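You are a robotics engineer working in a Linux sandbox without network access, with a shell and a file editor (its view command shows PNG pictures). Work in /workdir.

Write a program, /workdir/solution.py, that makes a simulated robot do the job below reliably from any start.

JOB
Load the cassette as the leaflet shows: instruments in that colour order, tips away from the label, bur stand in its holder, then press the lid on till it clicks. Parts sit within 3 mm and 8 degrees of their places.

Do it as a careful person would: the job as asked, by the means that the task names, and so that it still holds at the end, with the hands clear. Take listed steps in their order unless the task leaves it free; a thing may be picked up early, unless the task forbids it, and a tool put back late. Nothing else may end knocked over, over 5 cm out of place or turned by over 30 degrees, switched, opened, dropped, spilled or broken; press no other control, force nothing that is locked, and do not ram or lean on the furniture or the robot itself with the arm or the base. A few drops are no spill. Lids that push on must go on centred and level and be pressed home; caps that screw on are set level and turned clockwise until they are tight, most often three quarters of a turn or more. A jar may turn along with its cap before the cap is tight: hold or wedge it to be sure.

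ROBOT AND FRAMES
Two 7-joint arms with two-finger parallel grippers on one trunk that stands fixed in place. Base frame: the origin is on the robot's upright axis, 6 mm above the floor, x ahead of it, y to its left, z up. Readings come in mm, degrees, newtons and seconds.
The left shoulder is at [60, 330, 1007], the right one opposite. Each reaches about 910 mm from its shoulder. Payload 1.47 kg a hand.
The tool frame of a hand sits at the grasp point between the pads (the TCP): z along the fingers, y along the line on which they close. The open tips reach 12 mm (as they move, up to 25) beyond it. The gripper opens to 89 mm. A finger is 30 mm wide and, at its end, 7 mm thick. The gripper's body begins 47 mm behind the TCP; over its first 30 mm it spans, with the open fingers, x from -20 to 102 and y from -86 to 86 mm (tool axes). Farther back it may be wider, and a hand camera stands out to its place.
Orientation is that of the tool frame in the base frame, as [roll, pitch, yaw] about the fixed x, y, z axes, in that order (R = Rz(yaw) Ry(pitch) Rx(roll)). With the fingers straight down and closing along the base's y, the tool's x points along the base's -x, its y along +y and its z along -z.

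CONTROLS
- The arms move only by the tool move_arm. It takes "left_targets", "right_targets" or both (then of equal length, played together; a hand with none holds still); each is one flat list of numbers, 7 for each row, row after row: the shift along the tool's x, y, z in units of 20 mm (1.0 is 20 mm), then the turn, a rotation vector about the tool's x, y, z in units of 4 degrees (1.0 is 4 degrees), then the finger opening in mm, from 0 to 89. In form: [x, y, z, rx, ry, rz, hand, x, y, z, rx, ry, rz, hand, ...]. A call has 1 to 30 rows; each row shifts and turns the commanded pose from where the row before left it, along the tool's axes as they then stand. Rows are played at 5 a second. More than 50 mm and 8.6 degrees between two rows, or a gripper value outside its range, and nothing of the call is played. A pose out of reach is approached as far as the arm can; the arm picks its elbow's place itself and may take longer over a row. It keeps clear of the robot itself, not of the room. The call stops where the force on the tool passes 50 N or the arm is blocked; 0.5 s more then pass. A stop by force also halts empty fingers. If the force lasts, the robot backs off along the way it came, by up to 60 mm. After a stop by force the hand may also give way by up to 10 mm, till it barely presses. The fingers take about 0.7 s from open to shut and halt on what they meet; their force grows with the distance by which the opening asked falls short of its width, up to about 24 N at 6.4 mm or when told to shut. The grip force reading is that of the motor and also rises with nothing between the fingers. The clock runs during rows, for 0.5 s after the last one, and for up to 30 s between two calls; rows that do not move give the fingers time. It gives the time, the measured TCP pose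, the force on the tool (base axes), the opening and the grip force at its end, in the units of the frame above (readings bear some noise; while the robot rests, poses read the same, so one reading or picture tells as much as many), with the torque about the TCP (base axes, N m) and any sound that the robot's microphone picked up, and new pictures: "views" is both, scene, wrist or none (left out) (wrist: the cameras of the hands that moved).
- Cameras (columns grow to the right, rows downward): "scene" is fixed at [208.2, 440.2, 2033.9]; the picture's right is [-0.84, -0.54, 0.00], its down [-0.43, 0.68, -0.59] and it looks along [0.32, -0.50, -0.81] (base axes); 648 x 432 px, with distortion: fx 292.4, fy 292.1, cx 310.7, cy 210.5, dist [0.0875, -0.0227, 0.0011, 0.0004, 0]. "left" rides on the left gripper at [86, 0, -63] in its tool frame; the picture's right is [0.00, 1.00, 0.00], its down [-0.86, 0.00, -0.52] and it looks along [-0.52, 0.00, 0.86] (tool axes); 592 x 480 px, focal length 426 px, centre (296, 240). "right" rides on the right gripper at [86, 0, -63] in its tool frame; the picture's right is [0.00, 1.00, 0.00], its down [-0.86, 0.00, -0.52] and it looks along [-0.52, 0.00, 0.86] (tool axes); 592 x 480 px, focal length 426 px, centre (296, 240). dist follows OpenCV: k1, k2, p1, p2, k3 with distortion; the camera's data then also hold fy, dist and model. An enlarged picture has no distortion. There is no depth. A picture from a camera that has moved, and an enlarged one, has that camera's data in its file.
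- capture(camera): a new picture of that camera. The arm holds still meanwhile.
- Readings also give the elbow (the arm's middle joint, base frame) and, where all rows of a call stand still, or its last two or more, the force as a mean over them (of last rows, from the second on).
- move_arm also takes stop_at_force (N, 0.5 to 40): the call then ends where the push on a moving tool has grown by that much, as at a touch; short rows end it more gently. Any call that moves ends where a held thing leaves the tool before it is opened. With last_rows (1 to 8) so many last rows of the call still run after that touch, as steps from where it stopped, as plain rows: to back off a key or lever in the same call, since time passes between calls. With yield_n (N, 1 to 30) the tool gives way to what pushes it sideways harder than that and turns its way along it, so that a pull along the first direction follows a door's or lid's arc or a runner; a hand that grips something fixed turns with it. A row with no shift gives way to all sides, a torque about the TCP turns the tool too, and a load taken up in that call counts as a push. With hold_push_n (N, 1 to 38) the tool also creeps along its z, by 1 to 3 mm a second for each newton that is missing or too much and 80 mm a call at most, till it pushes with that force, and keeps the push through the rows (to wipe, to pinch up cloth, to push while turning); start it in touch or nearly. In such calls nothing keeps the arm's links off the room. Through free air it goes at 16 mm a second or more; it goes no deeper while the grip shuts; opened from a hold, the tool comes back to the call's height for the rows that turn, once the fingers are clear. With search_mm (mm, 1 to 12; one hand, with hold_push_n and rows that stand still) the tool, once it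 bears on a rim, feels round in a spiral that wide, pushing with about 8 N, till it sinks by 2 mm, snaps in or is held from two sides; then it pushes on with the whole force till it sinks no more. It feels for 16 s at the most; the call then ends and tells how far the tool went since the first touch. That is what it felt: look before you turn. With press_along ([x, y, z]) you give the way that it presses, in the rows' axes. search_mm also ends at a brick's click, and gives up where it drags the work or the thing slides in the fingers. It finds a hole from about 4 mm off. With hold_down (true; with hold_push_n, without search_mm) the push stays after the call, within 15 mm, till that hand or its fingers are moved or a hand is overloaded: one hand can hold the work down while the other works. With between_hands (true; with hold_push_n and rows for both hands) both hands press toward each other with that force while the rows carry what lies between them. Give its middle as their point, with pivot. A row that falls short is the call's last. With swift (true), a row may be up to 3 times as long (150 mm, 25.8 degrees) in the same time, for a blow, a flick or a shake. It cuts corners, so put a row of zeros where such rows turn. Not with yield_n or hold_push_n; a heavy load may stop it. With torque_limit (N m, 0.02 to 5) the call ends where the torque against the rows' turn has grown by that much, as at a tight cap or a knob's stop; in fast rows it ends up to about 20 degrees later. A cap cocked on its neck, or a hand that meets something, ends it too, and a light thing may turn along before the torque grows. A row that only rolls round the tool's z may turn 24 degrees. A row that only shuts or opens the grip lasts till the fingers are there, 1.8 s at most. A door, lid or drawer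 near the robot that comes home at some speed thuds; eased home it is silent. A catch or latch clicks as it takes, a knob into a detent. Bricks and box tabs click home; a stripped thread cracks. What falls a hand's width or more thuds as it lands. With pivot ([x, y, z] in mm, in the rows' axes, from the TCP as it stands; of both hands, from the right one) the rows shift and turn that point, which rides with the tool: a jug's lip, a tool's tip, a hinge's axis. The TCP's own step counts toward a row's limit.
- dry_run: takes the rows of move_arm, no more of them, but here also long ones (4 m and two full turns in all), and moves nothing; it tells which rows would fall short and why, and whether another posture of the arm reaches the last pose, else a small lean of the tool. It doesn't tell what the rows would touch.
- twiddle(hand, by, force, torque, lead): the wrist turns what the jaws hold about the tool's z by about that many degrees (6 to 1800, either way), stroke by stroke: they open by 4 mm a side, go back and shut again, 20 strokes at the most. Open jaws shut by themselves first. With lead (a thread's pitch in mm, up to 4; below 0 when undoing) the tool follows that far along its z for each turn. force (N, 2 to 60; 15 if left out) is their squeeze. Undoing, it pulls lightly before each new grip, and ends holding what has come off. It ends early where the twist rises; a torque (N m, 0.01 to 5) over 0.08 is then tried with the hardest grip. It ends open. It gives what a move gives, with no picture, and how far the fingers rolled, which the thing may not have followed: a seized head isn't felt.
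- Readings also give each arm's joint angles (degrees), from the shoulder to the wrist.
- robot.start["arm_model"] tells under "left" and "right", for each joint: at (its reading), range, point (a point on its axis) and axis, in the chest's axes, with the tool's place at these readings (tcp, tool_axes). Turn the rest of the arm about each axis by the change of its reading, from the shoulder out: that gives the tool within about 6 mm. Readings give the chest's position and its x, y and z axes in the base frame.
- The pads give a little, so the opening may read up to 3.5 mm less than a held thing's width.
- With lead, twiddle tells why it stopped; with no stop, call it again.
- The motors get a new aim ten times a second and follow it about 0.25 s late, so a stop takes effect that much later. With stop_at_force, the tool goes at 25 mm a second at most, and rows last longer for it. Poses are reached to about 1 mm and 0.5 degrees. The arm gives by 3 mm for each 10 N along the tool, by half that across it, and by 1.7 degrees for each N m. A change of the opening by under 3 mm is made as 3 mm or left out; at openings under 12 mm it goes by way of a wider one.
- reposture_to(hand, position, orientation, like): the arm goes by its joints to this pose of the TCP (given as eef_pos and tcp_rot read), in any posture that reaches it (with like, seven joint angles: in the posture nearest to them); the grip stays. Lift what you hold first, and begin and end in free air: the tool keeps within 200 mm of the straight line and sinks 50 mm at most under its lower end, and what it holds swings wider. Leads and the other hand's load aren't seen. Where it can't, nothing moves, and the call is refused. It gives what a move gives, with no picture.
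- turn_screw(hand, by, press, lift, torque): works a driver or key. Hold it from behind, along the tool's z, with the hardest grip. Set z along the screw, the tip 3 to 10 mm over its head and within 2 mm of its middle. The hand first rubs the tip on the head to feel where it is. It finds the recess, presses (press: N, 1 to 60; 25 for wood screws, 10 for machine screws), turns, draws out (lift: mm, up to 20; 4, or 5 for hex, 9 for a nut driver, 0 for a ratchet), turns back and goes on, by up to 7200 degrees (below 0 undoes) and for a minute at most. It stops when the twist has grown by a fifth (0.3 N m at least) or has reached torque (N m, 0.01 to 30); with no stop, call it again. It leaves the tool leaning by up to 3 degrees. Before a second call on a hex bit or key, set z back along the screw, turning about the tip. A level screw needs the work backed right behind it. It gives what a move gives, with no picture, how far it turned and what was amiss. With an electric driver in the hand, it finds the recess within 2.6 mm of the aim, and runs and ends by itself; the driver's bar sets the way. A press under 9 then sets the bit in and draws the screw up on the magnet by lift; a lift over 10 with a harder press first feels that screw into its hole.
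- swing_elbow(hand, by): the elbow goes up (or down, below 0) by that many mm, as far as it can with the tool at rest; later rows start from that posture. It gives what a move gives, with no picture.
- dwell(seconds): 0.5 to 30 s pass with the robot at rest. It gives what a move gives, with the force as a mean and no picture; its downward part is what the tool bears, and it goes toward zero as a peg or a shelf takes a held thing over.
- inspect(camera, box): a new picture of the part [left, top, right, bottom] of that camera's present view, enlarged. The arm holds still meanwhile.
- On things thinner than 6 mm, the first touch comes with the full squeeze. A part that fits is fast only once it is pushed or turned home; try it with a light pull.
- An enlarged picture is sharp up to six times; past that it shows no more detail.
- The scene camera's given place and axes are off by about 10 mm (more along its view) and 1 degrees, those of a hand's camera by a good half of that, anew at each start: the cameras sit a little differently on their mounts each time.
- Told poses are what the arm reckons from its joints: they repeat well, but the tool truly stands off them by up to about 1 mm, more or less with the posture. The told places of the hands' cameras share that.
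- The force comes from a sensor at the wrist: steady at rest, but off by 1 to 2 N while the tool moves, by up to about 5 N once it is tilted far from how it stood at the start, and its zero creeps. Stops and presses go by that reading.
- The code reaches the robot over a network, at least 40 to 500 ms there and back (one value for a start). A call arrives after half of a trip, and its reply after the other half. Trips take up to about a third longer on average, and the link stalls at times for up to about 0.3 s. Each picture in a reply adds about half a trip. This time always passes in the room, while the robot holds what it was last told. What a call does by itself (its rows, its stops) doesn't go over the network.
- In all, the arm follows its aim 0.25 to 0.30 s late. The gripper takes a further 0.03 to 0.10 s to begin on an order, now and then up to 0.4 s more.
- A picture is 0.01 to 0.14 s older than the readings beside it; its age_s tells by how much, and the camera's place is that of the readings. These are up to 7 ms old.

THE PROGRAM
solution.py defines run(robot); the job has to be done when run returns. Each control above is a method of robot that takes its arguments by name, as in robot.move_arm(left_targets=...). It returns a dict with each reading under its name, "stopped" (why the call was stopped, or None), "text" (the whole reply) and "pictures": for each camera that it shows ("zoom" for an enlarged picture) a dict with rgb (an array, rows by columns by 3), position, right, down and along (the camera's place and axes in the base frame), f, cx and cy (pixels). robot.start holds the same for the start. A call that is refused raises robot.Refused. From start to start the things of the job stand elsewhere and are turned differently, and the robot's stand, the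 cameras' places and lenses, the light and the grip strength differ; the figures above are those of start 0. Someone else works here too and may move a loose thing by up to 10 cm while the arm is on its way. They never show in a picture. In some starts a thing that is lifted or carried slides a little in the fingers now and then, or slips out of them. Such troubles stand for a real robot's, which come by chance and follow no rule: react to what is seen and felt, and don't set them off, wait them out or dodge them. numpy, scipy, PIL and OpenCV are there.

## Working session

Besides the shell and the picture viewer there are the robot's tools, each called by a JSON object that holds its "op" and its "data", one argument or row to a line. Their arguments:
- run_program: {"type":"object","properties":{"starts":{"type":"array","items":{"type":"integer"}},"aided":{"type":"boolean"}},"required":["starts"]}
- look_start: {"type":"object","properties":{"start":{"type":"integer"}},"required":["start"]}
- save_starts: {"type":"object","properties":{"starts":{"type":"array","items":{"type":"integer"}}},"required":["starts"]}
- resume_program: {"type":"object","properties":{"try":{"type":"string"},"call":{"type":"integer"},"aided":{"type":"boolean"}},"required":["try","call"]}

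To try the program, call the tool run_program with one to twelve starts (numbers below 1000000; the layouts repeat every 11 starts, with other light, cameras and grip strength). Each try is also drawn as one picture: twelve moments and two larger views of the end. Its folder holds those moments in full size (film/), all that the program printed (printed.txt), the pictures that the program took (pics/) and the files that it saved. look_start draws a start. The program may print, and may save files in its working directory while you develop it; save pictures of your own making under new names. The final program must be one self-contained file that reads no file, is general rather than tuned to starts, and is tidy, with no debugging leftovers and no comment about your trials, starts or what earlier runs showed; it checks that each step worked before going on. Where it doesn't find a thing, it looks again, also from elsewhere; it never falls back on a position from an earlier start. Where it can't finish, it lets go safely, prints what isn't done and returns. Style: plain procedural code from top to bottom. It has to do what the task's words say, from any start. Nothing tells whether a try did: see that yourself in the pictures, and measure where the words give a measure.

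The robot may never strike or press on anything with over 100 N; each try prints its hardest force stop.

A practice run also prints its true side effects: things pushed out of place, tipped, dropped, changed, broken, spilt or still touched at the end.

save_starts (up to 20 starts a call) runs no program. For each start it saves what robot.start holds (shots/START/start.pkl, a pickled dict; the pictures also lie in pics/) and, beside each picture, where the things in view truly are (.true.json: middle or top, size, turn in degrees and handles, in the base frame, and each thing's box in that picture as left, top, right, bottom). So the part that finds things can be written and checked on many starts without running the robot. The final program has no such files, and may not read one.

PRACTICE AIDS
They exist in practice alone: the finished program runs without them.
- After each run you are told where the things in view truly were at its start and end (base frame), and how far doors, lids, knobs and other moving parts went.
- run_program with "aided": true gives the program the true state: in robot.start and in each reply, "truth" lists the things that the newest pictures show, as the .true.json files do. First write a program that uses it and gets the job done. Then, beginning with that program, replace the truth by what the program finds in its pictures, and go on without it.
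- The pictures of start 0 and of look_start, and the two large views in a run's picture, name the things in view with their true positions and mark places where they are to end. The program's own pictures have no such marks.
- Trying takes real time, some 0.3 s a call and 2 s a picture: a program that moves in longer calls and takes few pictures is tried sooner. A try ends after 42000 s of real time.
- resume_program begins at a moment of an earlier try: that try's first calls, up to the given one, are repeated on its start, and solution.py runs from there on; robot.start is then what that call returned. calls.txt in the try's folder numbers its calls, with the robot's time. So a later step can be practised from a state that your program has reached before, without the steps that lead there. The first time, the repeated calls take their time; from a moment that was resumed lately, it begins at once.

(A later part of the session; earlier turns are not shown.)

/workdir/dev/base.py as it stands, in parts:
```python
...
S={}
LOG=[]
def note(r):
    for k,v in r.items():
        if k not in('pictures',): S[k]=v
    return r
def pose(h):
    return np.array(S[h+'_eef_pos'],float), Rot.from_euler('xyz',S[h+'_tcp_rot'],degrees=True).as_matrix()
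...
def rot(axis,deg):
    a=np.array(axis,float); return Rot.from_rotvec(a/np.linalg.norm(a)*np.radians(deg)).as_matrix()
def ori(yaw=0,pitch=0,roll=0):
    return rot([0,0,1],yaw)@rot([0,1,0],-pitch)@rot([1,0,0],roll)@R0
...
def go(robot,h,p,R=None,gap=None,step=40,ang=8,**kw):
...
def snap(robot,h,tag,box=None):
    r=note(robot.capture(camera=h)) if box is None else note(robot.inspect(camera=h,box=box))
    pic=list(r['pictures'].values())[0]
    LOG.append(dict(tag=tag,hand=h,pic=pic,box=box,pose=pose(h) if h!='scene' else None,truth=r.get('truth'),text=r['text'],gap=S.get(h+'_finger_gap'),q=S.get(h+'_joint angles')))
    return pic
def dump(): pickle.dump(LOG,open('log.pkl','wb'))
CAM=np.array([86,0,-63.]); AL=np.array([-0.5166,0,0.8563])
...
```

View /tmp/a.png

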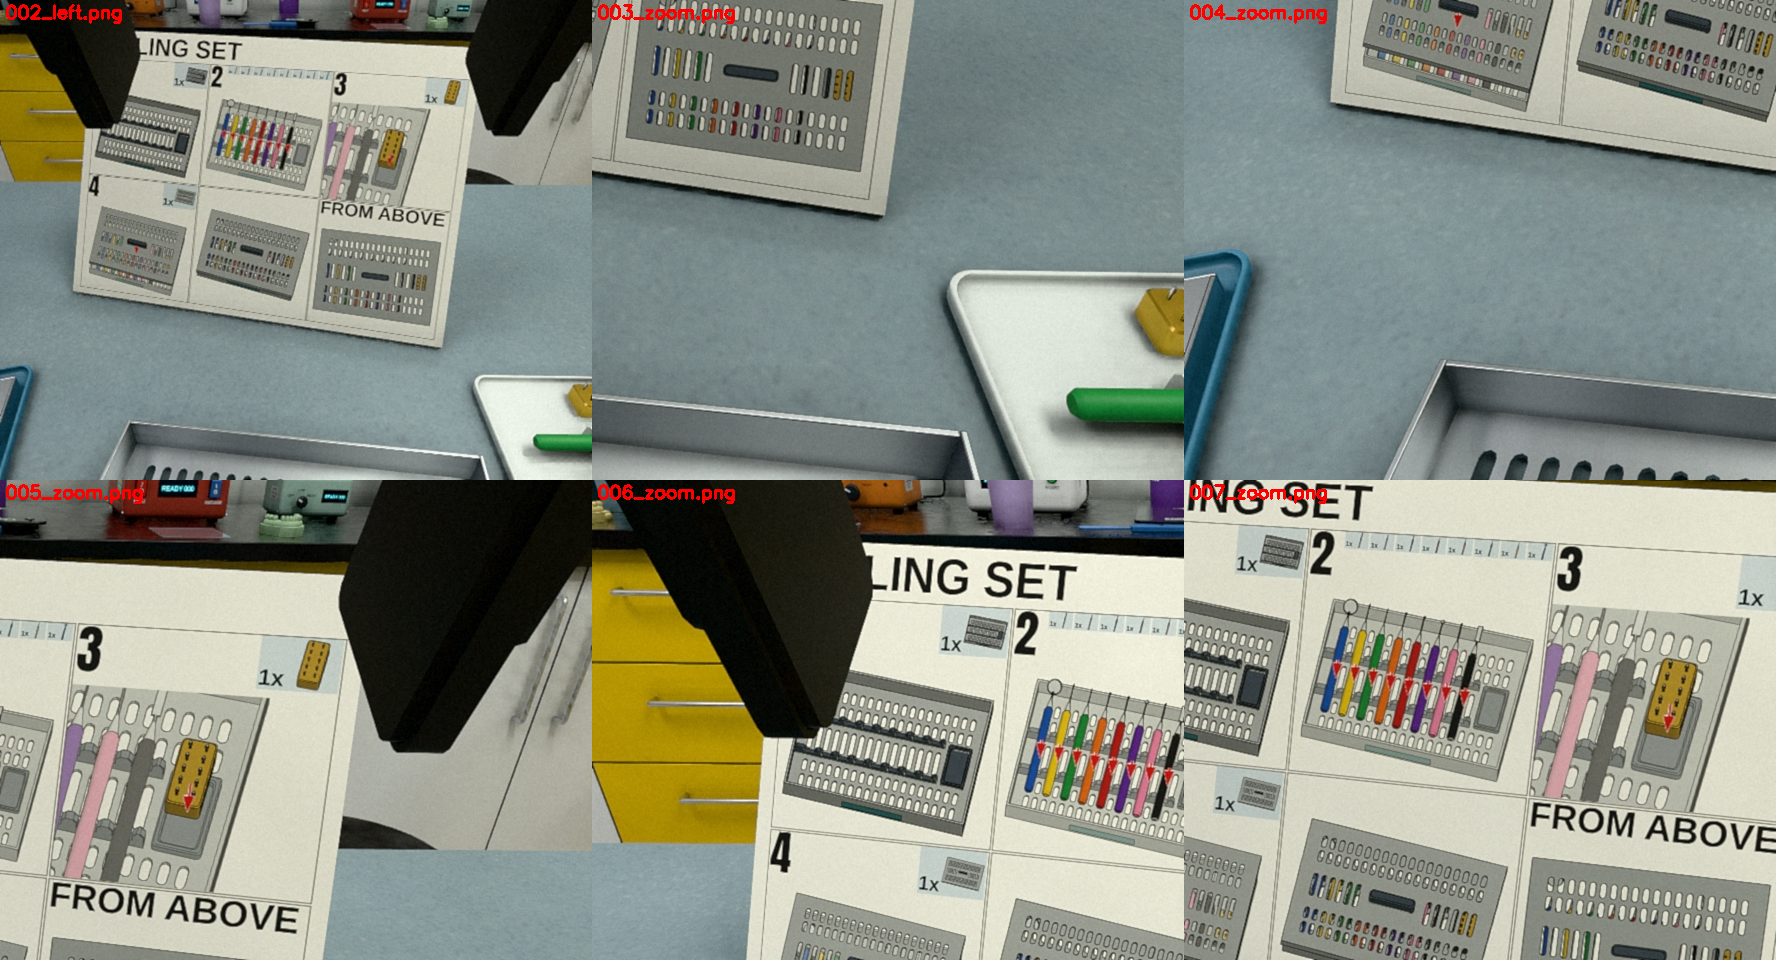

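View /tmp/b.png

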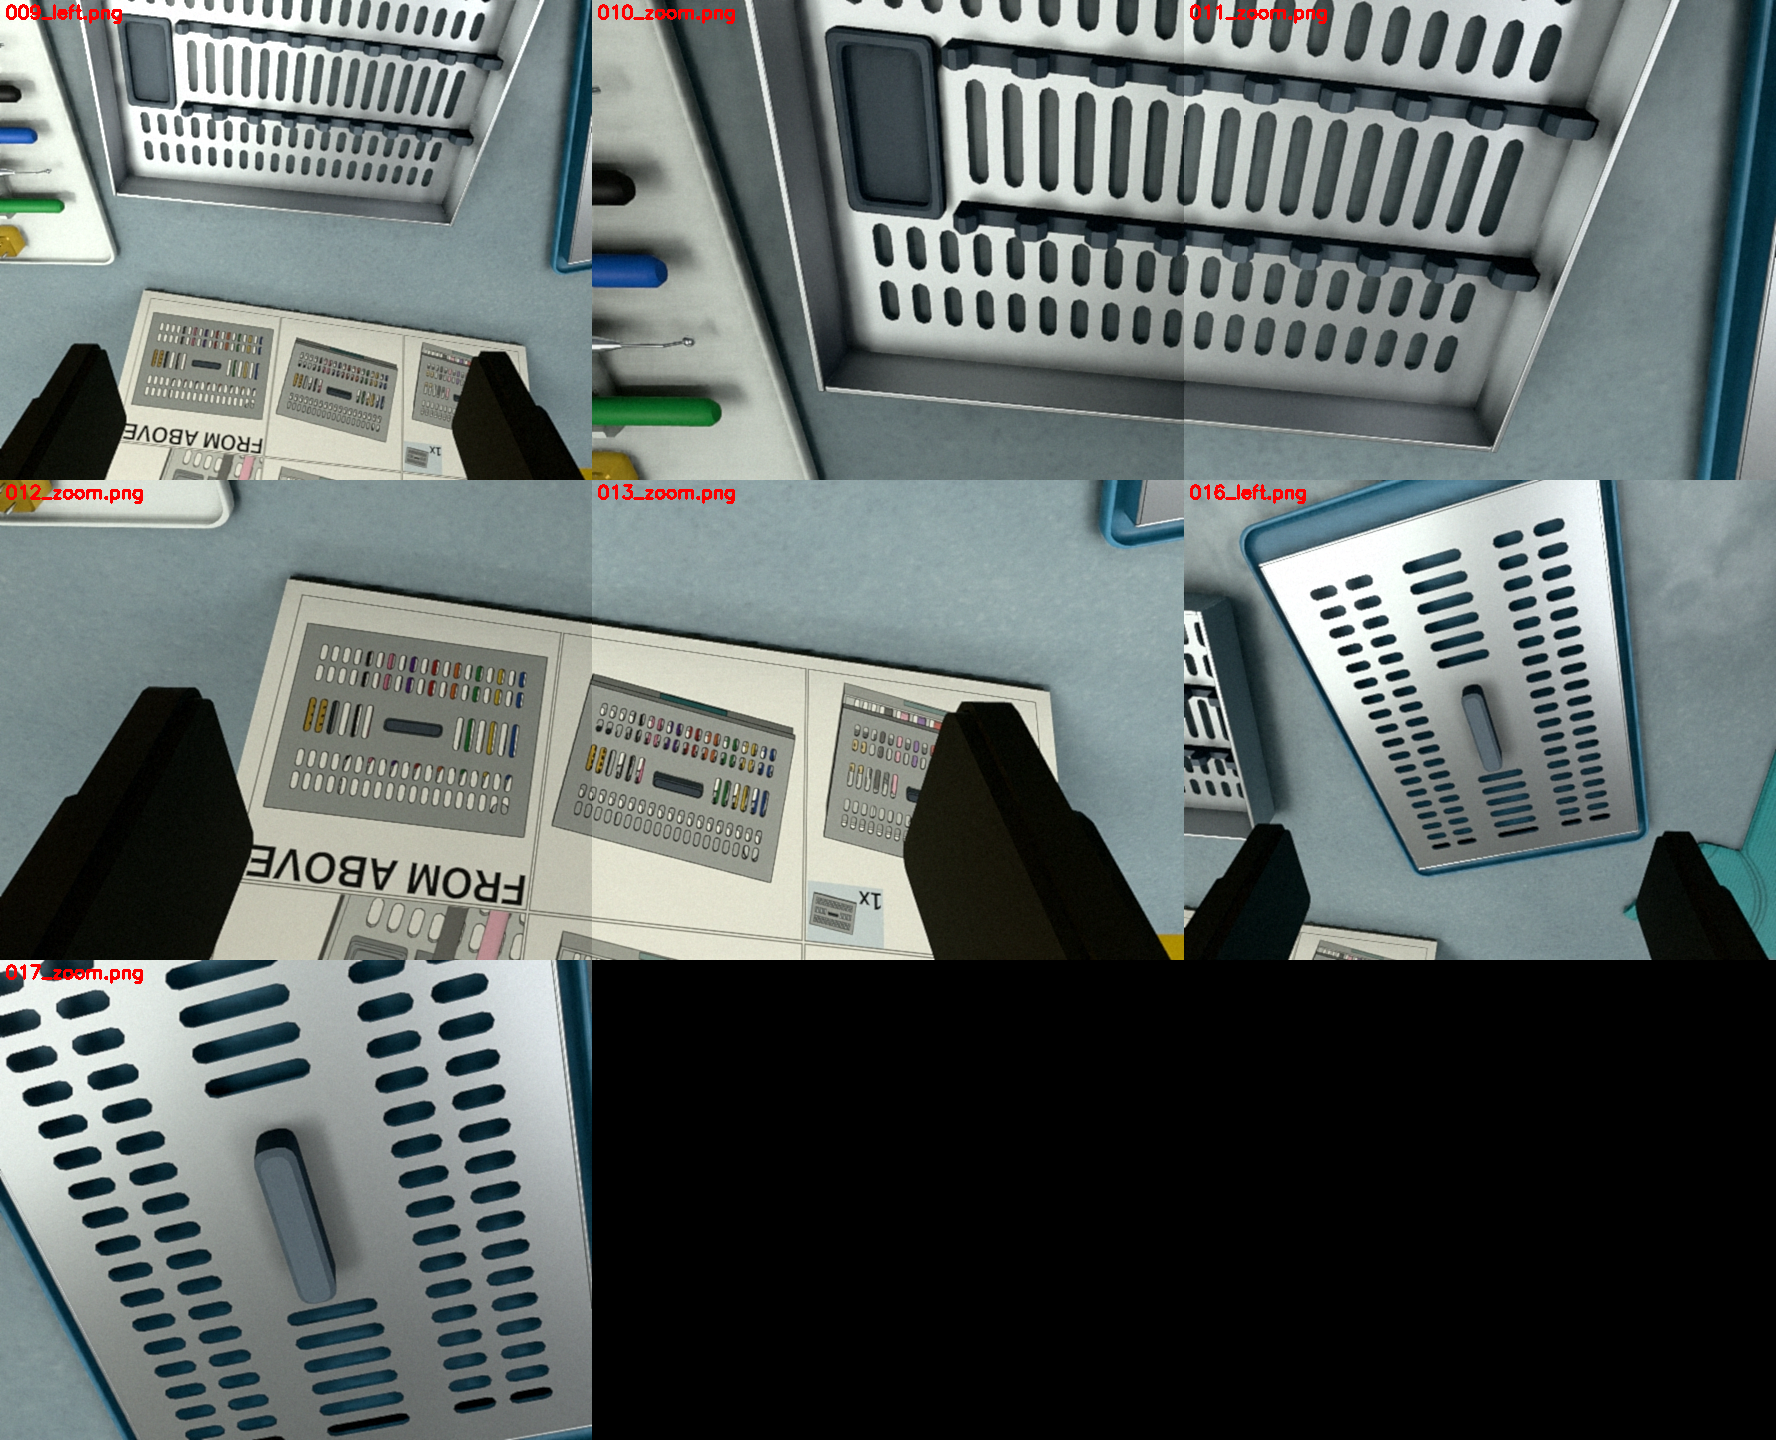

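View /tmp/c.png

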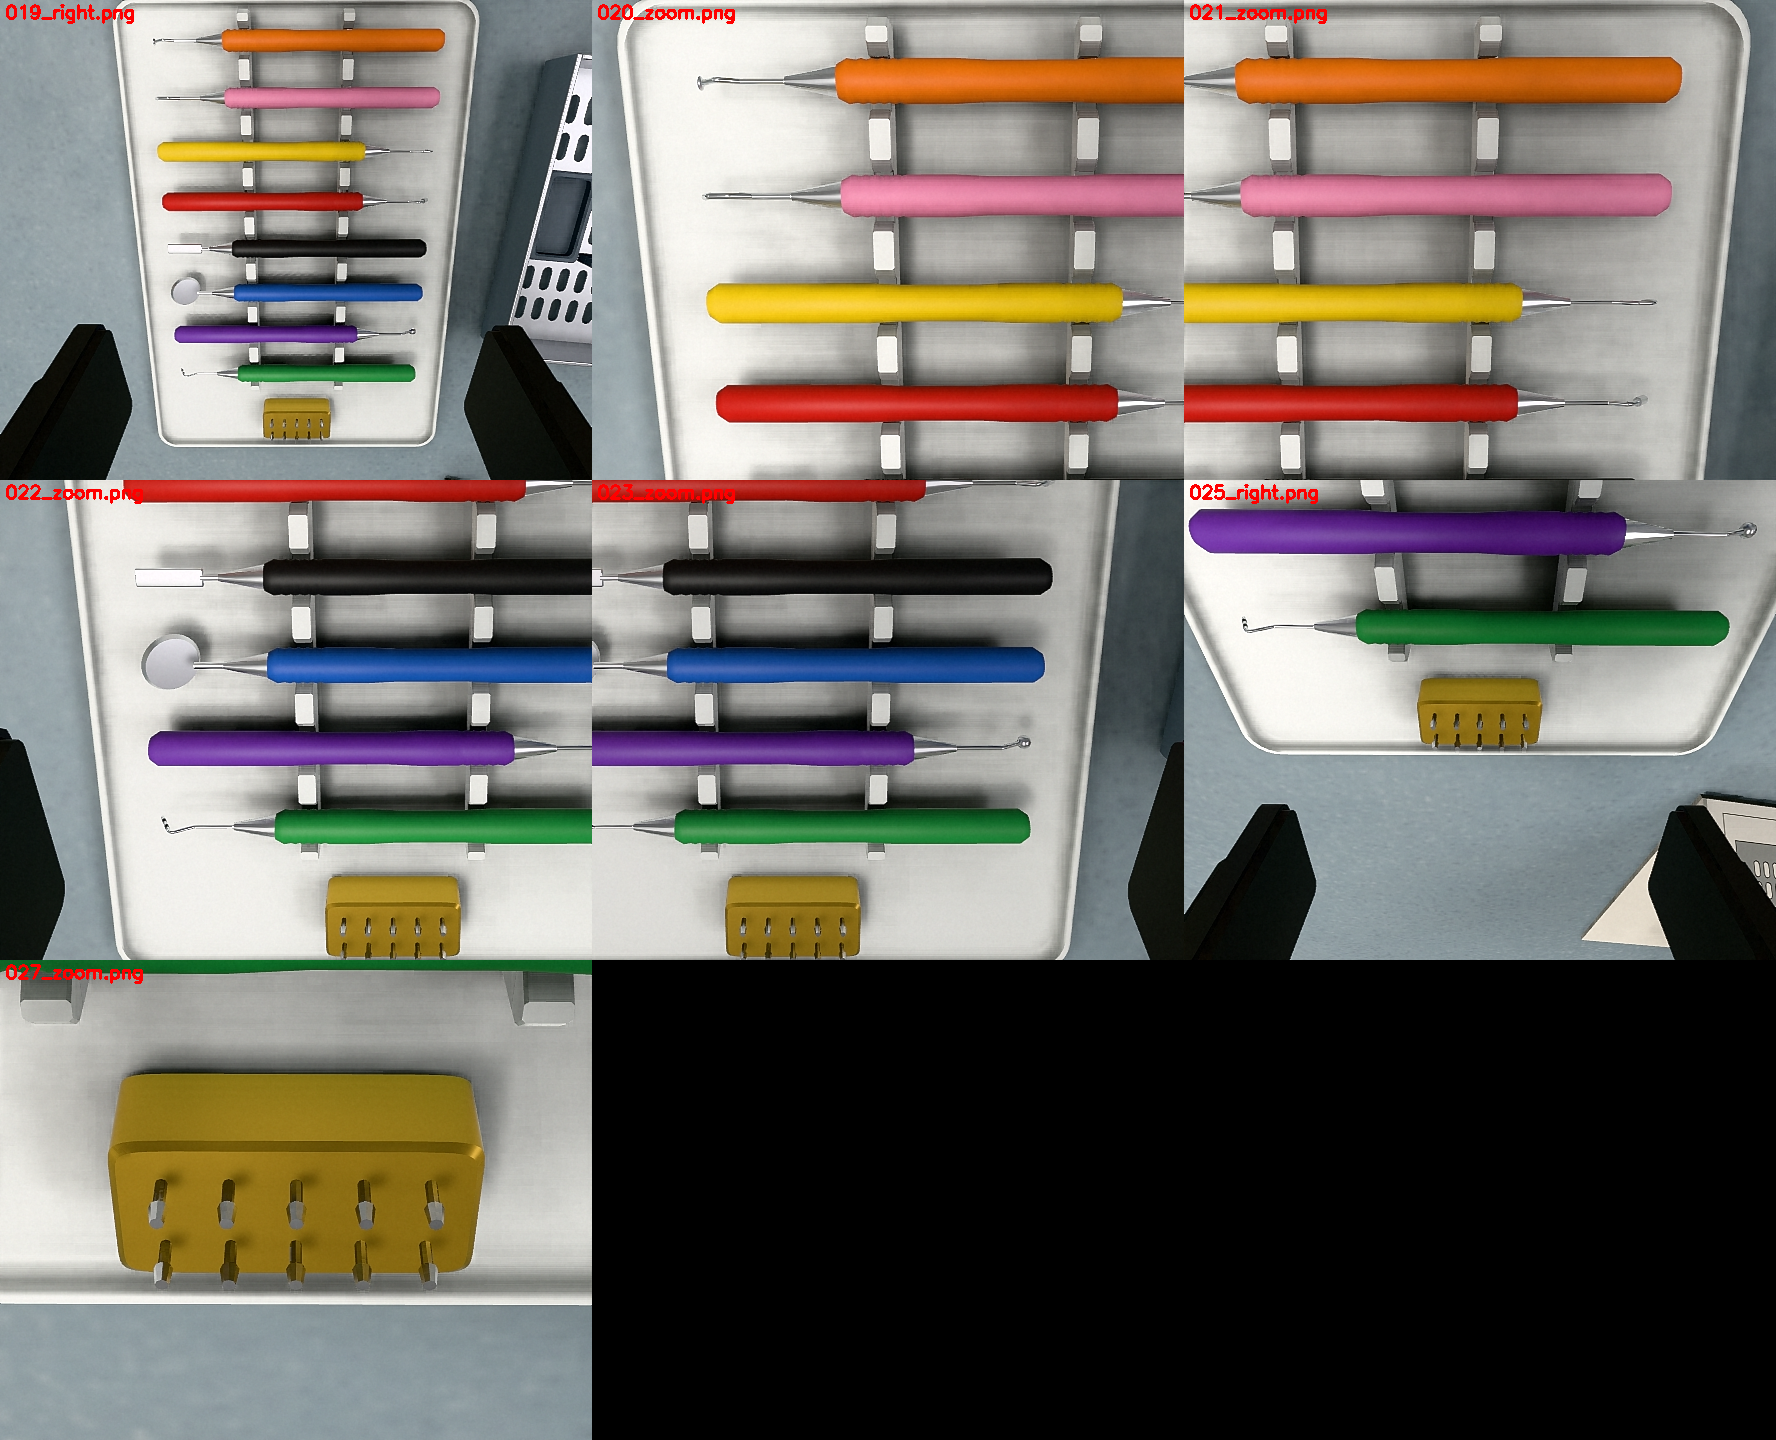

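```bash
cd /workdir; cat > dev/kin.py <<'EOF'
import numpy as np
from scipy.spatial.transform import Rotation as Rot
def axrot(a,t):
    x,y,z=a;c=np.cos(t);s=np.sin(t);C=1-c
    return np.array([[c+x*x*C,x*y*C-z*s,x*z*C+y*s],[y*x*C+z*s,c+y*y*C,y*z*C-x*s],[z*x*C-y*s,z*y*C+x*s,c+z*z*C]])
def arm(start,h):
    m=start['arm_model'][h];C=np.array(start['chest axes']).T;c=np.array(start['chest position'])
    ax=np.array(m['axis'])@C.T;ax/=np.linalg.norm(ax,axis=1)[:,None]
    return dict(at=np.array(m['at']),rng=np.array(m['range']),pt=np.array(m['point'])@C.T+c,ax=ax,tcp=C@m['tcp']+c,R=Rot.from_matrix(C@np.array(m['tool_axes']).T).as_matrix())
def fk(A,q):
    R=np.eye(3);t=np.zeros(3);P=[];X=[]
    for i in range(7):
        p=R@A['pt'][i]+t;a=R@A['ax'][i];P.append(p);X.append(a)
        Q=axrot(a,np.radians(q[i]-A['at'][i]));R=Q@R;t=Q@(t-p)+p
    return R@A['tcp']+t,R@A['R'],np.array(P),np.array(X)
def ik(A,p,R,q,n=60,margin=3):
    q=np.array(q,float)
    for _ in range(n):
        pp,RR,P,X=fk(A,q)
        e=np.r_[p-pp,200*Rot.from_matrix(R@RR.T).as_rotvec()]
        if np.linalg.norm(e)<.05:break
        J=np.vstack([np.cross(X,pp-P).T,200*X.T])
        d=np.degrees(J.T@np.linalg.solve(J@J.T+100*np.eye(6),e))
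        d*=min(1,20/np.abs(d).max())
        q=np.clip(q+d,A['rng'][:,0]+margin,A['rng'][:,1]-margin)
    return q,np.linalg.norm(e)
EOF
cd dev; python3 -c "
import pickle,numpy as np
from kin import *
np.set_printoptions(precision=2,suppress=True,linewidth=150)
for s in [0,1,2]:
  st=pickle.load(open(f'../shots/{s}/start.pkl','rb'))
  for h in ['left','right']:
    A=arm(st,h); p,R,P,X=fk(A,np.zeros(7)); print(s,h,A['at'],p); 
    if s==0: print(R,P,X,sep='\n')
L=pickle.load(open('../runs/003_start2/log.pkl','rb'))
for l in L:
    if l['box'] is None:
        A=arm(st,l['hand']);p,R,P,X=fk(A,l['q']);print(p-l['pose'][0],np.degrees(Rot.from_matrix(R@l['pose'][1].T).as_rotvec()), l['pose'][1].T@(l['pic']['position']-l['pose'][0]), np.round(l['pose'][1].T@l['pic']['along'],4).tolist())
"
cat > /tmp/r.py <<'EOF'
import pickle,numpy as np,cv2
L=pickle.load(open('/workdir/runs/003_start2/log.pkl','rb'))
def rect(pic,c,yaw,z,w,h,s=4):
    u,v=np.meshgrid(np.arange(-w,w,1/s),np.arange(h,-h,-1/s))
    a=np.radians(yaw)
    P=np.stack([c[0]+u*np.cos(a)-v*np.sin(a),c[1]+u*np.sin(a)+v*np.cos(a),u*0+z],-1)-pic['position']
    d=P@pic['along'];x=pic['cx']+pic['f']*(P@pic['right'])/d;y=pic['cy']+pic['f']*(P@pic['down'])/d
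    return cv2.remap(pic['rgb'][...,::-1],x.astype('f4')-.5,y.astype('f4')-.5,cv2.INTER_CUBIC)
a=[l for l in L if l['tag']=='cas'][0];b=[l for l in L if l['tag']=='lid'][0]
cv2.imwrite('/tmp/a.png',np.vstack([rect(a['pic'],[689,23],-95,748,150,110),rect(b['pic'],[691,328],16,764,150,110)]))
EOF
python3 /tmp/r.py
```

```text
0 left [  52.81  -17.19  -25.59  117.21   -7.46   78.43 -150.29] [ -40.97  329.89 1889.12]
[[-1.  0. -0.]
 [-0. -1.  0.]
 [-0.  0.  1.]]
[[  60.03  329.89 1006.9 ]
 [  60.03  329.89 1006.9 ]
 [  59.98  329.86 1299.9 ]
 [ 112.55  329.93 1299.9 ]
 [  35.04  329.84 1642.36]
 [  35.04  329.84 1642.36]
 [ -40.98  329.92 1739.32]]
[[ 0.  0. -1.]
 [ 0.  1.  0.]
 [ 0. -0. -1.]
 [ 0.  1. -0.]
 [ 0. -0. -1.]
 [ 0.  1. -0.]
 [ 0. -0. -1.]]
0 right [  65.45  -25.76  -37.47  123.43  -15.68   77.98 -145.76] [ -41.23 -330.1  1889.25]
[[-1. -0. -0.]
 [ 0. -1.  0.]
 [-0.  0.  1.]]
[[  59.97 -330.11 1006.9 ]
 [  59.97 -330.11 1006.9 ]
 [  60.   -330.1  1299.9 ]
 [ 112.43 -330.14 1299.93]
 [  34.85 -330.13 1642.46]
 [  34.85 -330.13 1642.46]
 [ -41.18 -330.13 1739.45]]
[[ 0.  0.  1.]
 [ 0.  1.  0.]
 [-0. -0.  1.]
 [ 0.  1. -0.]
 [-0.  0.  1.]
 [ 0.  1. -0.]
 [-0.  0.  1.]]
1 left [  72.23  -25.91  -40.94  117.57  -16.78   82.93 -143.6 ] [ -40.79  330.1  1889.41]
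1 right [-13.68   8.41 -28.42  90.22   4.03  82.39 137.65] [ -40.97 -329.85 1889.29]
2 left [  47.12  -10.34  -18.79  118.08   -3.51   71.66 -150.28] [ -40.79  329.98 1889.41]
2 right [  89.58  -40.26  -50.01  118.54  -29.72   90.09 -132.77] [ -40.82 -329.88 1889.47]
[0.28 0.37 0.05] [-0.03  0.06 -0.02] [ 86.97   0.29 -63.27] [-0.5161, -0.0009, 0.8566]
[0.32 0.12 0.41] [-0.05 -0.02 -0.06] [ 86.69  -0.09 -63.13] [-0.5167, -0.0013, 0.8562]
[ 0.13  0.69 -0.05] [-0.09  0.02  0.09] [ 87.08   0.54 -62.76] [-0.5163, 0.0, 0.8564]
[ 0.29 -0.67 -0.3 ] [ 0.06  0.06 -0.06] [ 85.54  -1.27 -62.5 ] [-0.5162, 0.0007, 0.8565]
[-0.22  0.34 -0.62] [ 0.05  0.04 -0.05] [ 85.71  -1.19 -62.37] [-0.5179, -0.0009, 0.8554]
```

View /tmp/a.png

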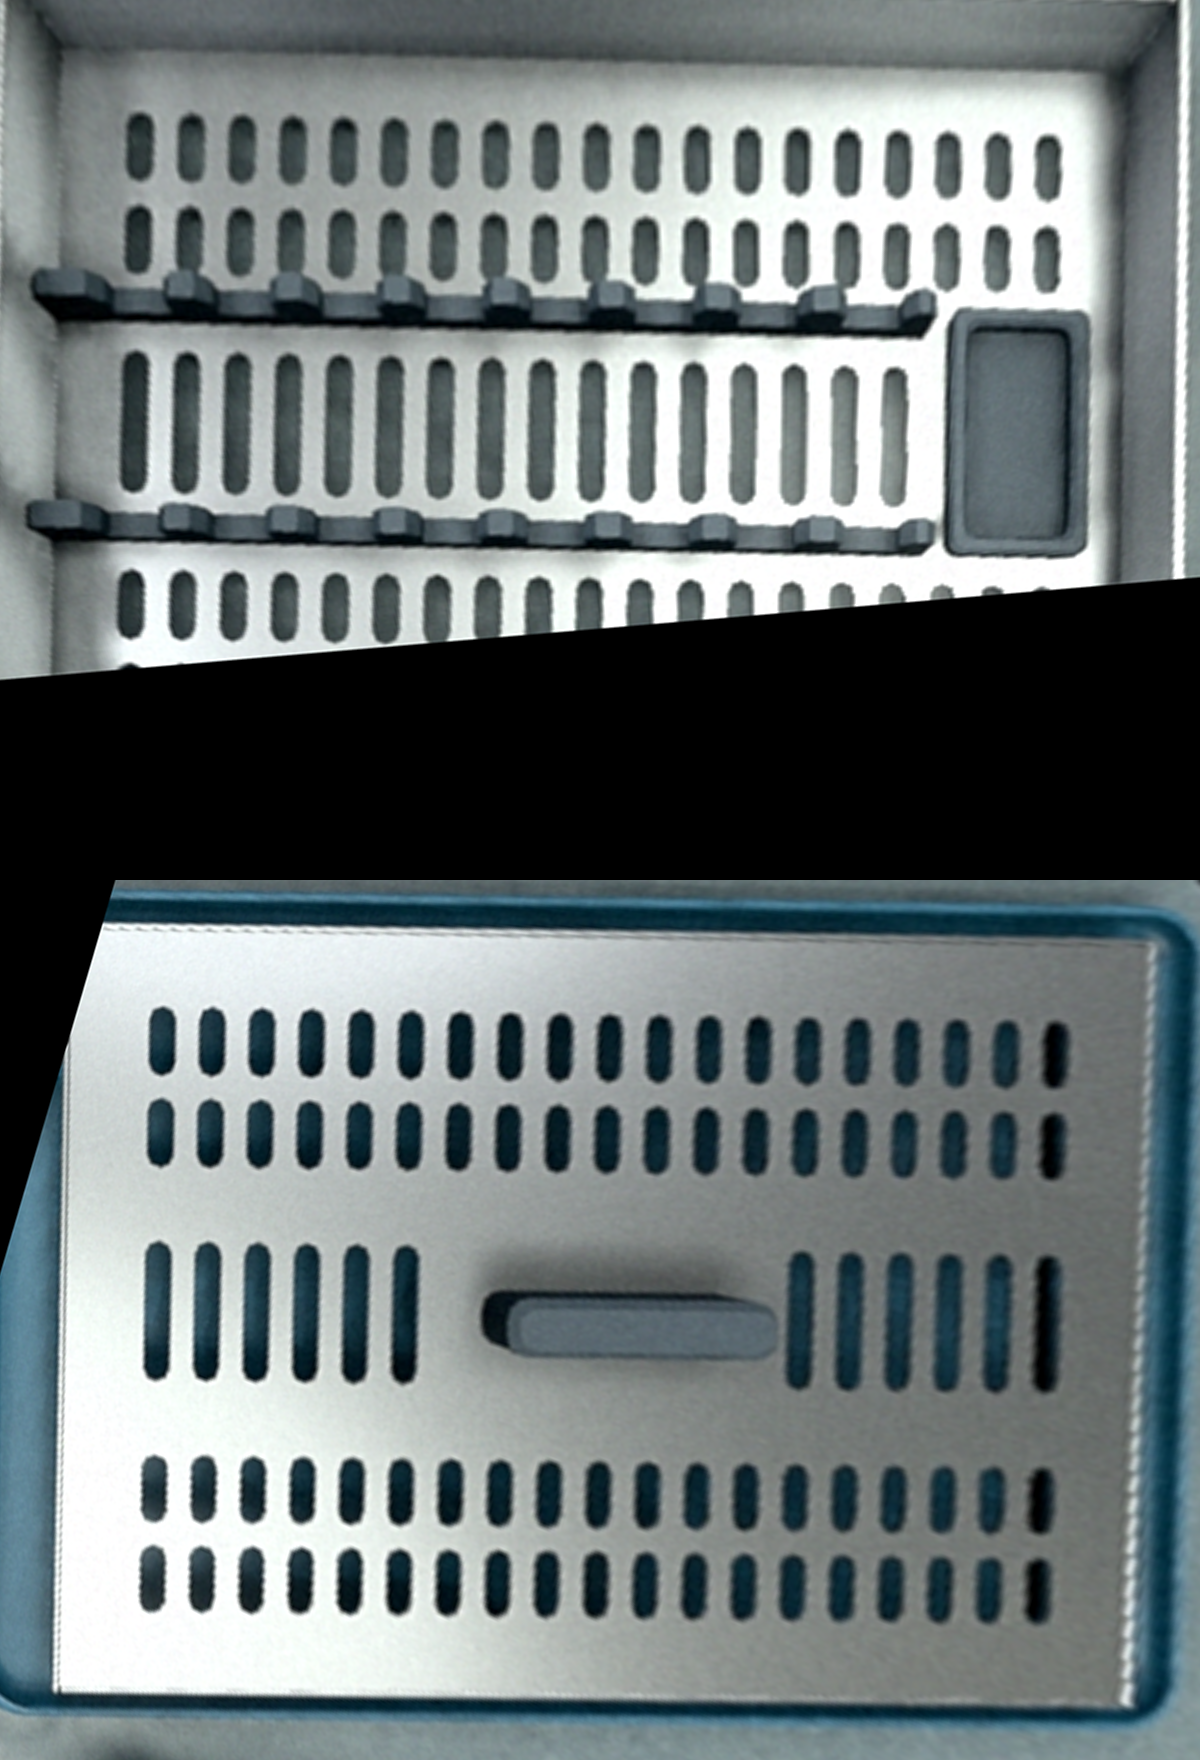

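```bash
cd /workdir/dev; cat > reach.py <<'EOF'
import numpy as np,json,pickle
from scipy.spatial.transform import Rotation as Rot
np.set_printoptions(precision=1,suppress=True,linewidth=150)
SH={'left':np.array([60,330,1007.]),'right':np.array([60,-330,1007.])}
def slack(h,p,z):
    v=p-247*z-SH[h];a=(v*z).sum(-1);b=np.linalg.norm(v-a[...,None]*z,axis=-1)
    return 648.8-np.hypot(a,b-76)
def truth(i):
    T={}
    for c in ['scene','left','right']:
        for t in json.load(open(f'/workdir/shots/{i}/pics/000_{c}.true.json'))['things']: T[t['name']]=t
    return T
g=np.radians(np.arange(-70,71,1.));A,B=np.meshgrid(g,g);A=A.ravel();B=B.ravel()
Z=np.stack([np.sin(A)*np.cos(B),np.sin(B),-np.cos(A)*np.cos(B)],1)
tilt=np.degrees(np.arccos(-Z[:,2]))
rz=lambda d:Rot.from_euler('z',d,degrees=True).as_matrix()
if __name__=='__main__':
 for i in range(11):
    T=truth(i);c=T['open instrument cassette'];Rc=rz(c['yaw']);print('==',i,c['centre'],c['yaw'])
    names=list(T)[1:9]+['gold bur stand','cassette lid']
    for k,n in enumerate(names):
        t=T[n];p=np.array(t['centre']);q=c['centre']+Rc@[(-112+26*k) if k<8 else (105 if k==8 else 0),0,0 if k<9 else 25]
        s=f'{n[:8]:9}'
        for h in SH:
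            best=[99,99,99,0,0]
            for fl in ([0] if k<8 else [0,180]):
                z1=Z@rz(t['yaw']+fl).T;z2=Z@Rc.T
                a=slack(h,p-16*z1,z1)>6;b=slack(h,q-16*z2,z2)>6
                m=lambda ok:tilt[ok].min() if ok.any() else 99
                best[0]=min(best[0],m(a));best[1]=min(best[1],m(b))
                if m(a&b)<best[2]:
                    j=np.argmin(np.where(a&b,tilt,999));best[2:]=[tilt[j],np.degrees(A[j]),np.degrees(B[j])]
            s+=f'| {h[0]} pick {best[0]:2.0f} place {best[1]:2.0f} both {best[2]:2.0f} (side {best[3]:3.0f} along {best[4]:3.0f}) '
        print(s)
EOF
python3 reach.py
```

```text
== 0 [686.0, 114.0, 751.0] 8.0
blue mou | l pick 30 place  0 both 30 (side -24 along  18) | r pick  0 place  0 both  0 (side   0 along   0) 
yellow d | l pick 11 place  0 both 11 (side   7 along  -9) | r pick  0 place  0 both  0 (side   0 along   0) 
green gu | l pick 99 place  0 both 99 (side   0 along   0) | r pick  1 place  0 both  1 (side  -1 along   0) 
orange s | l pick  2 place  0 both  2 (side  -2 along   1) | r pick  0 place  4 both  4 (side   4 along   2) 
red fill | l pick 18 place  0 both 18 (side  12 along -13) | r pick  0 place  9 both  9 (side   8 along   5) 
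purple b | l pick 39 place  0 both 39 (side  33 along -23) | r pick  0 place 15 both 15 (side  14 along   6) 
pink han | l pick  7 place  0 both 10 (side   1 along  10) | r pick  0 place 21 both 21 (side  20 along   7) 
black ce | l pick 23 place  2 both 99 (side   0 along   0) | r pick  0 place 28 both 99 (side   0 along   0) 
gold bur | l pick 99 place  9 both 99 (side   0 along   0) | r pick 41 place 40 both 47 (side  47 along   1) 
cassette | l pick  0 place  0 both  0 (side   0 along   0) | r pick 99 place 11 both 99 (side   0 along   0) 
== 1 [704.0, 165.0, 750.0] 176.0
blue mou | l pick 20 place 13 both 20 (side -17 along  11) | r pick  0 place 99 both 99 (side   0 along   0) 
yellow d | l pick  2 place  7 both 99 (side   0 along   0) | r pick  0 place 53 both 99 (side   0 along   0) 
green gu | l pick 38 place  1 both 38 (side -33 along  19) | r pick  9 place 38 both 38 (side -31 along -24) 
orange s | l pick  0 place  0 both  0 (side   0 along   0) | r pick  0 place 31 both 31 (side -26 along -17) 
red fill | l pick  8 place  0 both  8 (side   5 along  -6) | r pick  0 place 25 both 99 (side   0 along   0) 
purple b | l pick 28 place  0 both 99 (side   0 along   0) | r pick  2 place 19 both 99 (side   0 along   0) 
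pink han | l pick  0 place  0 both  0 (side   0 along   0) | r pick  0 place 14 both 14 (side -10 along -10) 
black ce | l pick 14 place  0 both 14 (side -11 along   8) | r pick  0 place 10 both 10 (side  -7 along  -7) 
gold bur | l pick 38 place  0 both 38 (side -33 along  20) | r pick 23 place  4 both 23 (side -23 along  -3) 
cassette | l pick  0 place  0 both  0 (side   0 along   0) | r pick 99 place 22 both 99 (side   0 along   0) 
== 2 [689.0, 23.0, 763.0] -95.0
blue mou | l pick 99 place  0 both 99 (side   0 along   0) | r pick  0 place 17 both 17 (side -12 along  12) 
yellow d | l pick 25 place  0 both 26 (side  23 along -13) | r pick  0 place 13 both 13 (side  -9 along   9) 
green gu | l pick 99 place  0 both 99 (side   0 along   0) | r pick  4 place  9 both  9 (side  -5 along   7) 
orange s | l pick 14 place  0 both 14 (side  -8 along  11) | r pick  0 place  5 both  5 (side  -3 along   4) 
red fill | l pick 32 place  0 both 37 (side  35 along -12) | r pick  0 place  2 both  2 (side   0 along   2) 
purple b | l pick 99 place  0 both 99 (side   0 along   0) | r pick  0 place  0 both  0 (side   0 along   0) 
pink han | l pick 19 place  0 both 19 (side -14 along  13) | r pick  0 place  0 both  0 (side   0 along   0) 
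black ce | l pick 41 place  2 both 41 (side -32 along  27) | r pick  0 place  0 both  0 (side   0 along   0) 
gold bur | l pick 99 place  6 both 99 (side   0 along   0) | r pick 14 place  0 both 14 (side  14 along   0) 
cassette | l pick  0 place  0 both  0 (side   0 along   0) | r pick 99 place  1 both 99 (side   0 along   0) 
== 3 [696.0, -94.0, 766.0] -111.0
blue mou | l pick 99 place  7 both 99 (side   0 along   0) | r pick  0 place  9 both  9 (side  -8 along   4) 
yellow d | l pick 99 place  7 both 99 (side   0 along   0) | r pick  0 place  5 both  5 (side  -4 along   3) 
green gu | l pick 99 place  8 both 99 (side   0 along   0) | r pick  0 place  1 both  1 (side  -1 along   0) 
orange s | l pick 38 place  9 both 38 (side -28 along  27) | r pick  0 place  0 both  0 (side   0 along   0) 
red fill | l pick 99 place 10 both 99 (side   0 along   0) | r pick  0 place  0 both  0 (side   0 along   0) 
purple b | l pick 99 place 11 both 99 (side   0 along   0) | r pick  0 place  0 both  0 (side   0 along   0) 
pink han | l pick 50 place 13 both 50 (side -37 along  37) | r pick  0 place  0 both  0 (side   0 along   0) 
black ce | l pick 99 place 15 both 99 (side   0 along   0) | r pick  0 place  0 both  0 (side   0 along   0) 
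gold bur | l pick 99 place 18 both 99 (side   0 along   0) | r pick  7 place  0 both  7 (side   7 along   0) 
cassette | l pick  0 place 10 both 10 (side   3 along  10) | r pick 50 place  0 both 50 (side  42 along  31) 
== 4 [696.0, -103.0, 762.0] -95.0
blue mou | l pick 99 place  1 both 99 (side   0 along   0) | r pick  0 place  3 both  3 (side  -2 along   2) 
yellow d | l pick 99 place  3 both 99 (side   0 along   0) | r pick  0 place  0 both  0 (side   0 along   0) 
green gu | l pick 99 place  5 both 99 (side   0 along   0) | r pick  1 place  0 both  1 (side  -1 along   0) 
orange s | l pick 41 place  8 both 41 (side -30 along  30) | r pick  0 place  0 both  0 (side   0 along   0) 
red fill | l pick 99 place 11 both 99 (side   0 along   0) | r pick  0 place  0 both  0 (side   0 along   0) 
purple b | l pick 99 place 14 both 99 (side   0 along   0) | r pick  0 place  0 both  0 (side   0 along   0) 
pink han | l pick 99 place 17 both 99 (side   0 along   0) | r pick  0 place  0 both  0 (side   0 along   0) 
black ce | l pick 99 place 21 both 99 (side   0 along   0) | r pick  0 place  0 both  0 (side   0 along   0) 
gold bur | l pick 99 place 26 both 99 (side   0 along   0) | r pick 12 place  0 both 12 (side -12 along   1) 
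cassette | l pick  0 place 12 both 12 (side   6 along  10) | r pick 38 place  0 both 38 (side  33 along  19) 
== 5 [688.0, 0.0, 752.0] -103.0
blue mou | l pick 99 place  0 both 99 (side   0 along   0) | r pick  0 place 16 both 16 (side -12 along  11) 
yellow d | l pick 33 place  0 both 99 (side   0 along   0) | r pick  0 place 11 both 11 (side  -8 along   8) 
green gu | l pick 99 place  0 both 99 (side   0 along   0) | r pick  0 place  7 both  7 (side  -5 along   5) 
orange s | l pick 21 place  0 both 21 (side -12 along  17) | r pick  0 place  4 both  4 (side  -3 along   2) 
red fill | l pick 42 place  0 both 99 (side   0 along   0) | r pick  0 place  0 both  0 (side   0 along   0) 
purple b | l pick 99 place  0 both 99 (side   0 along   0) | r pick  0 place  0 both  0 (side   0 along   0) 
pink han | l pick 26 place  1 both 26 (side -16 along  21) | r pick  0 place  0 both  0 (side   0 along   0) 
black ce | l pick 99 place  3 both 99 (side   0 along   0) | r pick  0 place  0 both  0 (side   0 along   0) 
gold bur | l pick 99 place  5 both 99 (side   0 along   0) | r pick  7 place  0 both  7 (side   7 along   0) 
cassette | l pick  0 place  0 both  0 (side   0 along   0) | r pick 99 place  0 both 99 (side   0 along   0) 
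== 6 [682.0, 16.0, 767.0] 172.0
blue mou | l pick 51 place 20 both 51 (side -44 along  28) | r pick  0 place 20 both 20 (side -17 along -11) 
yellow d | l pick 21 place 14 both 99 (side   0 along   0) | r pick  0 place 15 both 15 (side -13 along  -7) 
green gu | l pick 99 place  8 both 99 (side   0 along   0) | r pick  4 place  9 both  9 (side  -8 along  -5) 
orange s | l pick 10 place  3 both 10 (side  -7 along   7) | r pick  0 place  5 both  5 (side  -3 along  -4) 
red fill | l pick 28 place  0 both 99 (side   0 along   0) | r pick  0 place  0 both  0 (side   0 along   0) 
purple b | l pick 99 place  0 both 99 (side   0 along   0) | r pick  0 place  0 both  0 (side   0 along   0) 
pink han | l pick 16 place  0 both 16 (side -11 along  11) | r pick  0 place  0 both  0 (side   0 along   0) 
black ce | l pick 36 place  0 both 36 (side -31 along  20) | r pick  0 place  0 both  0 (side   0 along   0) 
gold bur | l pick 99 place  0 both 99 (side   0 along   0) | r pick 40 place  0 both 40 (side  19 along -36) 
cassette | l pick  0 place  0 both  0 (side   0 along   0) | r pick 99 place  0 both 99 (side   0 along   0) 
== 7 [729.0, -64.0, 765.0] -78.0
blue mou | l pick 99 place  0 both 99 (side   0 along   0) | r pick  0 place  6 both  6 (side  -2 along   6) 
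yellow d | l pick 49 place  1 both 57 (side  54 along -21) | r pick  0 place  5 both  5 (side  -3 along   4) 
green gu | l pick 99 place  4 both 99 (side   0 along   0) | r pick  1 place  3 both  3 (side  -1 along   3) 
orange s | l pick 29 place  8 both 31 (side -16 along  27) | r pick  0 place  2 both  2 (side   0 along   2) 
red fill | l pick 99 place 12 both 99 (side   0 along   0) | r pick  0 place  1 both  1 (side   0 along   1) 
purple b | l pick 99 place 16 both 99 (side   0 along   0) | r pick  0 place  0 both  0 (side   0 along   0) 
pink han | l pick 37 place 21 both 52 (side -12 along  51) | r pick  0 place  0 both  0 (side   0 along   0) 
black ce | l pick 99 place 26 both 99 (side   0 along   0) | r pick  0 place  0 both  0 (side   0 along   0) 
gold bur | l pick 99 place 35 both 99 (side   0 along   0) | r pick 36 place  0 both 36 (side -31 along  19) 
cassette | l pick  0 place 13 both 13 (side  10 along   9) | r pick 99 place  1 both 99 (side   0 along   0) 
== 8 [687.0, 14.0, 750.0] -26.0
blue mou | l pick 99 place  0 both 99 (side   0 along   0) | r pick  0 place  0 both  0 (side   0 along   0) 
yellow d | l pick 22 place  0 both 22 (side  18 along -13) | r pick  0 place  0 both  0 (side   0 along   0) 
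green gu | l pick 99 place  0 both 99 (side   0 along   0) | r pick  0 place  0 both  0 (side   0 along   0) 
orange s | l pick 11 place  0 both 11 (side  -8 along   7) | r pick  0 place  0 both  0 (side   0 along   0) 
red fill | l pick 29 place  0 both 29 (side  24 along -17) | r pick  0 place  0 both  0 (side   0 along   0) 
purple b | l pick 99 place  1 both 99 (side   0 along   0) | r pick  0 place  2 both  2 (side   0 along   2) 
pink han | l pick 16 place  7 both 99 (side   0 along   0) | r pick  0 place  5 both  5 (side   2 along   5) 
black ce | l pick 38 place 13 both 99 (side   0 along   0) | r pick  0 place  9 both  9 (side   7 along   6) 
gold bur | l pick 99 place 22 both 99 (side   0 along   0) | r pick  7 place 14 both 14 (side   9 along  11) 
cassette | l pick  0 place  0 both  0 (side   0 along   0) | r pick 99 place  0 both 99 (side   0 along   0) 
== 9 [674.0, -42.0, 764.0] -102.0
blue mou | l pick 99 place  0 both 99 (side   0 along   0) | r pick  0 place  8 both  8 (side  -6 along   5) 
yellow d | l pick 41 place  0 both 99 (side   0 along   0) | r pick  0 place  4 both  4 (side  -3 along   2) 
green gu | l pick 99 place  0 both 99 (side   0 along   0) | r pick  0 place  0 both  0 (side   0 along   0) 
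orange s | l pick 26 place  0 both 26 (side -15 along  22) | r pick  0 place  0 both  0 (side   0 along   0) 
red fill | l pick 99 place  0 both 99 (side   0 along   0) | r pick  0 place  0 both  0 (side   0 along   0) 
purple b | l pick 99 place  1 both 99 (side   0 along   0) | r pick  0 place  0 both  0 (side   0 along   0) 
pink han | l pick 33 place  4 both 33 (side -24 along  23) | r pick  0 place  0 both  0 (side   0 along   0) 
black ce | l pick 99 place  6 both 99 (side   0 along   0) | r pick  0 place  0 both  0 (side   0 along   0) 
gold bur | l pick 99 place  9 both 99 (side   0 along   0) | r pick 40 place  0 both 40 (side -38 along  14) 
cassette | l pick  0 place  1 both  1 (side   1 along   0) | r pick 39 place  0 both 39 (side  28 along  28) 
== 10 [684.0, -69.0, 765.0] 166.0
blue mou | l pick 99 place 33 both 99 (side   0 along   0) | r pick  0 place 12 both 12 (side -10 along  -6) 
yellow d | l pick 34 place 25 both 99 (side   0 along   0) | r pick  0 place  6 both  6 (side  -5 along  -4) 
green gu | l pick 99 place 19 both 99 (side   0 along   0) | r pick  0 place  2 both  2 (side  -2 along   0) 
orange s | l pick 20 place 12 both 20 (side -15 along  14) | r pick  0 place  0 both  0 (side   0 along   0) 
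red fill | l pick 44 place  7 both 99 (side   0 along   0) | r pick  0 place  0 both  0 (side   0 along   0) 
purple b | l pick 99 place  1 both 99 (side   0 along   0) | r pick  0 place  0 both  0 (side   0 along   0) 
pink han | l pick 27 place  0 both 27 (side -19 along  19) | r pick  0 place  0 both  0 (side   0 along   0) 
black ce | l pick 99 place  0 both 99 (side   0 along   0) | r pick  0 place  0 both  0 (side   0 along   0) 
gold bur | l pick 99 place  0 both 99 (side   0 along   0) | r pick 18 place  0 both 18 (side -18 along  -3) 
cassette | l pick  0 place  5 both  5 (side  -5 along   2) | r pick 27 place  0 both 27 (side -21 along -18) 
```

```bash
cd /workdir; cat >> dev/base.py <<'EOF'
def seed(h,p,R):
    s=np.array([60,330 if h=='left' else -330,1007.]);az=np.degrees(np.arctan2(p[1]-s[1],p[0]-s[0]))
    yaw=np.degrees(np.arctan2(R[1,0],R[0,0]));j7=(az-yaw+180)%360-180;k=-1 if h=='left' else 1
    return [k*az,30,0,80,0,70,k*j7]
def repo(robot,h,p,R):
    q,e=ik(arm(robot.start,h),np.array(p,float),R,seed(h,p,R))
    try: r=note(robot.reposture_to(hand=h,position=[float(x) for x in p],orientation=[float(x) for x in Rot.from_matrix(R).as_euler('xyz',degrees=True)],like=[float(x) for x in q]))
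    except robot.Refused as ex: print('refused',ex);return
    print(h,'repo',np.round(q),round(e,2),S[h+'_joint angles'],np.round(pose(h)[0]-p,1),r['stopped'],S['t'])
EOF
cat dev/kin.py dev/base.py > solution.py; cat >> solution.py <<'EOF'
def run(robot):
    note(robot.start)
    repo(robot,'left',[520,380,1000],ori(180));repo(robot,'right',[520,-380,1000],ori(180))
    for h,k in(('left',1),('right',-1)):
        for yaw,d,lean in[(180-30*k,330,10),(180-30*k,230,25),(180+60*k,300,15),(180-110*k,300,15),(180-170*k,300,0),(180+120*k,300,0)]:
            az=np.radians(-28*k)
            R=rot([np.sin(az),-np.cos(az),0],lean)@ori(yaw)
            go(robot,h,np.array([689,23,748.])-R@(AL+[.1,0,0])*d-R@CAM,R)
            snap(robot,h,'cas')
            if d==230 or (h=='left' and yaw in(240,10)):
                for b in [[0,0,296,240],[296,0,592,240],[0,200,296,440],[296,200,592,440]]: snap(robot,h,'casz',b)
        go(robot,h,[560,200*k,1000],ori(180+30*k))
        go(robot,h,[520,380*k,1000],ori(180))
    h='right'
    go(robot,h,[600,-520,850],ori(180))
    for g in[89,60,50,30,24,18,12,0]:
        go(robot,h,[600,-520,785],ori(180),gap=g)
        note(robot.dwell(seconds=1))
        snap(robot,h,'fing')
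        go(robot,h,[600,-520,750],ori(180),step=1.2,stop_at_force=3)
        note(robot.dwell(seconds=.5));print('touch',g,S['right_eef_pos'],S['right_ft_force'],S['right_finger_gap'])
        go(robot,h,[600,-520,785],ori(180))
    go(robot,h,[600,-400,1000],ori(180),gap=89)
    R=rot([1,0,0],59)@ori(90)
    go(robot,h,[560,-300,1000],ori(90))
    go(robot,h,np.array([560,100,1020.])-R@AL*260-R@CAM,R)
    for yaw in(180,90):
        for g in(89,50,24,12):
            go(robot,'left',[560,100,1000],ori(yaw),gap=g);note(robot.dwell(seconds=1))
            snap(robot,'right','grip');LOG[-1]['other']=pose('left')
    dump()
EOF
```

```text
(no output)
```

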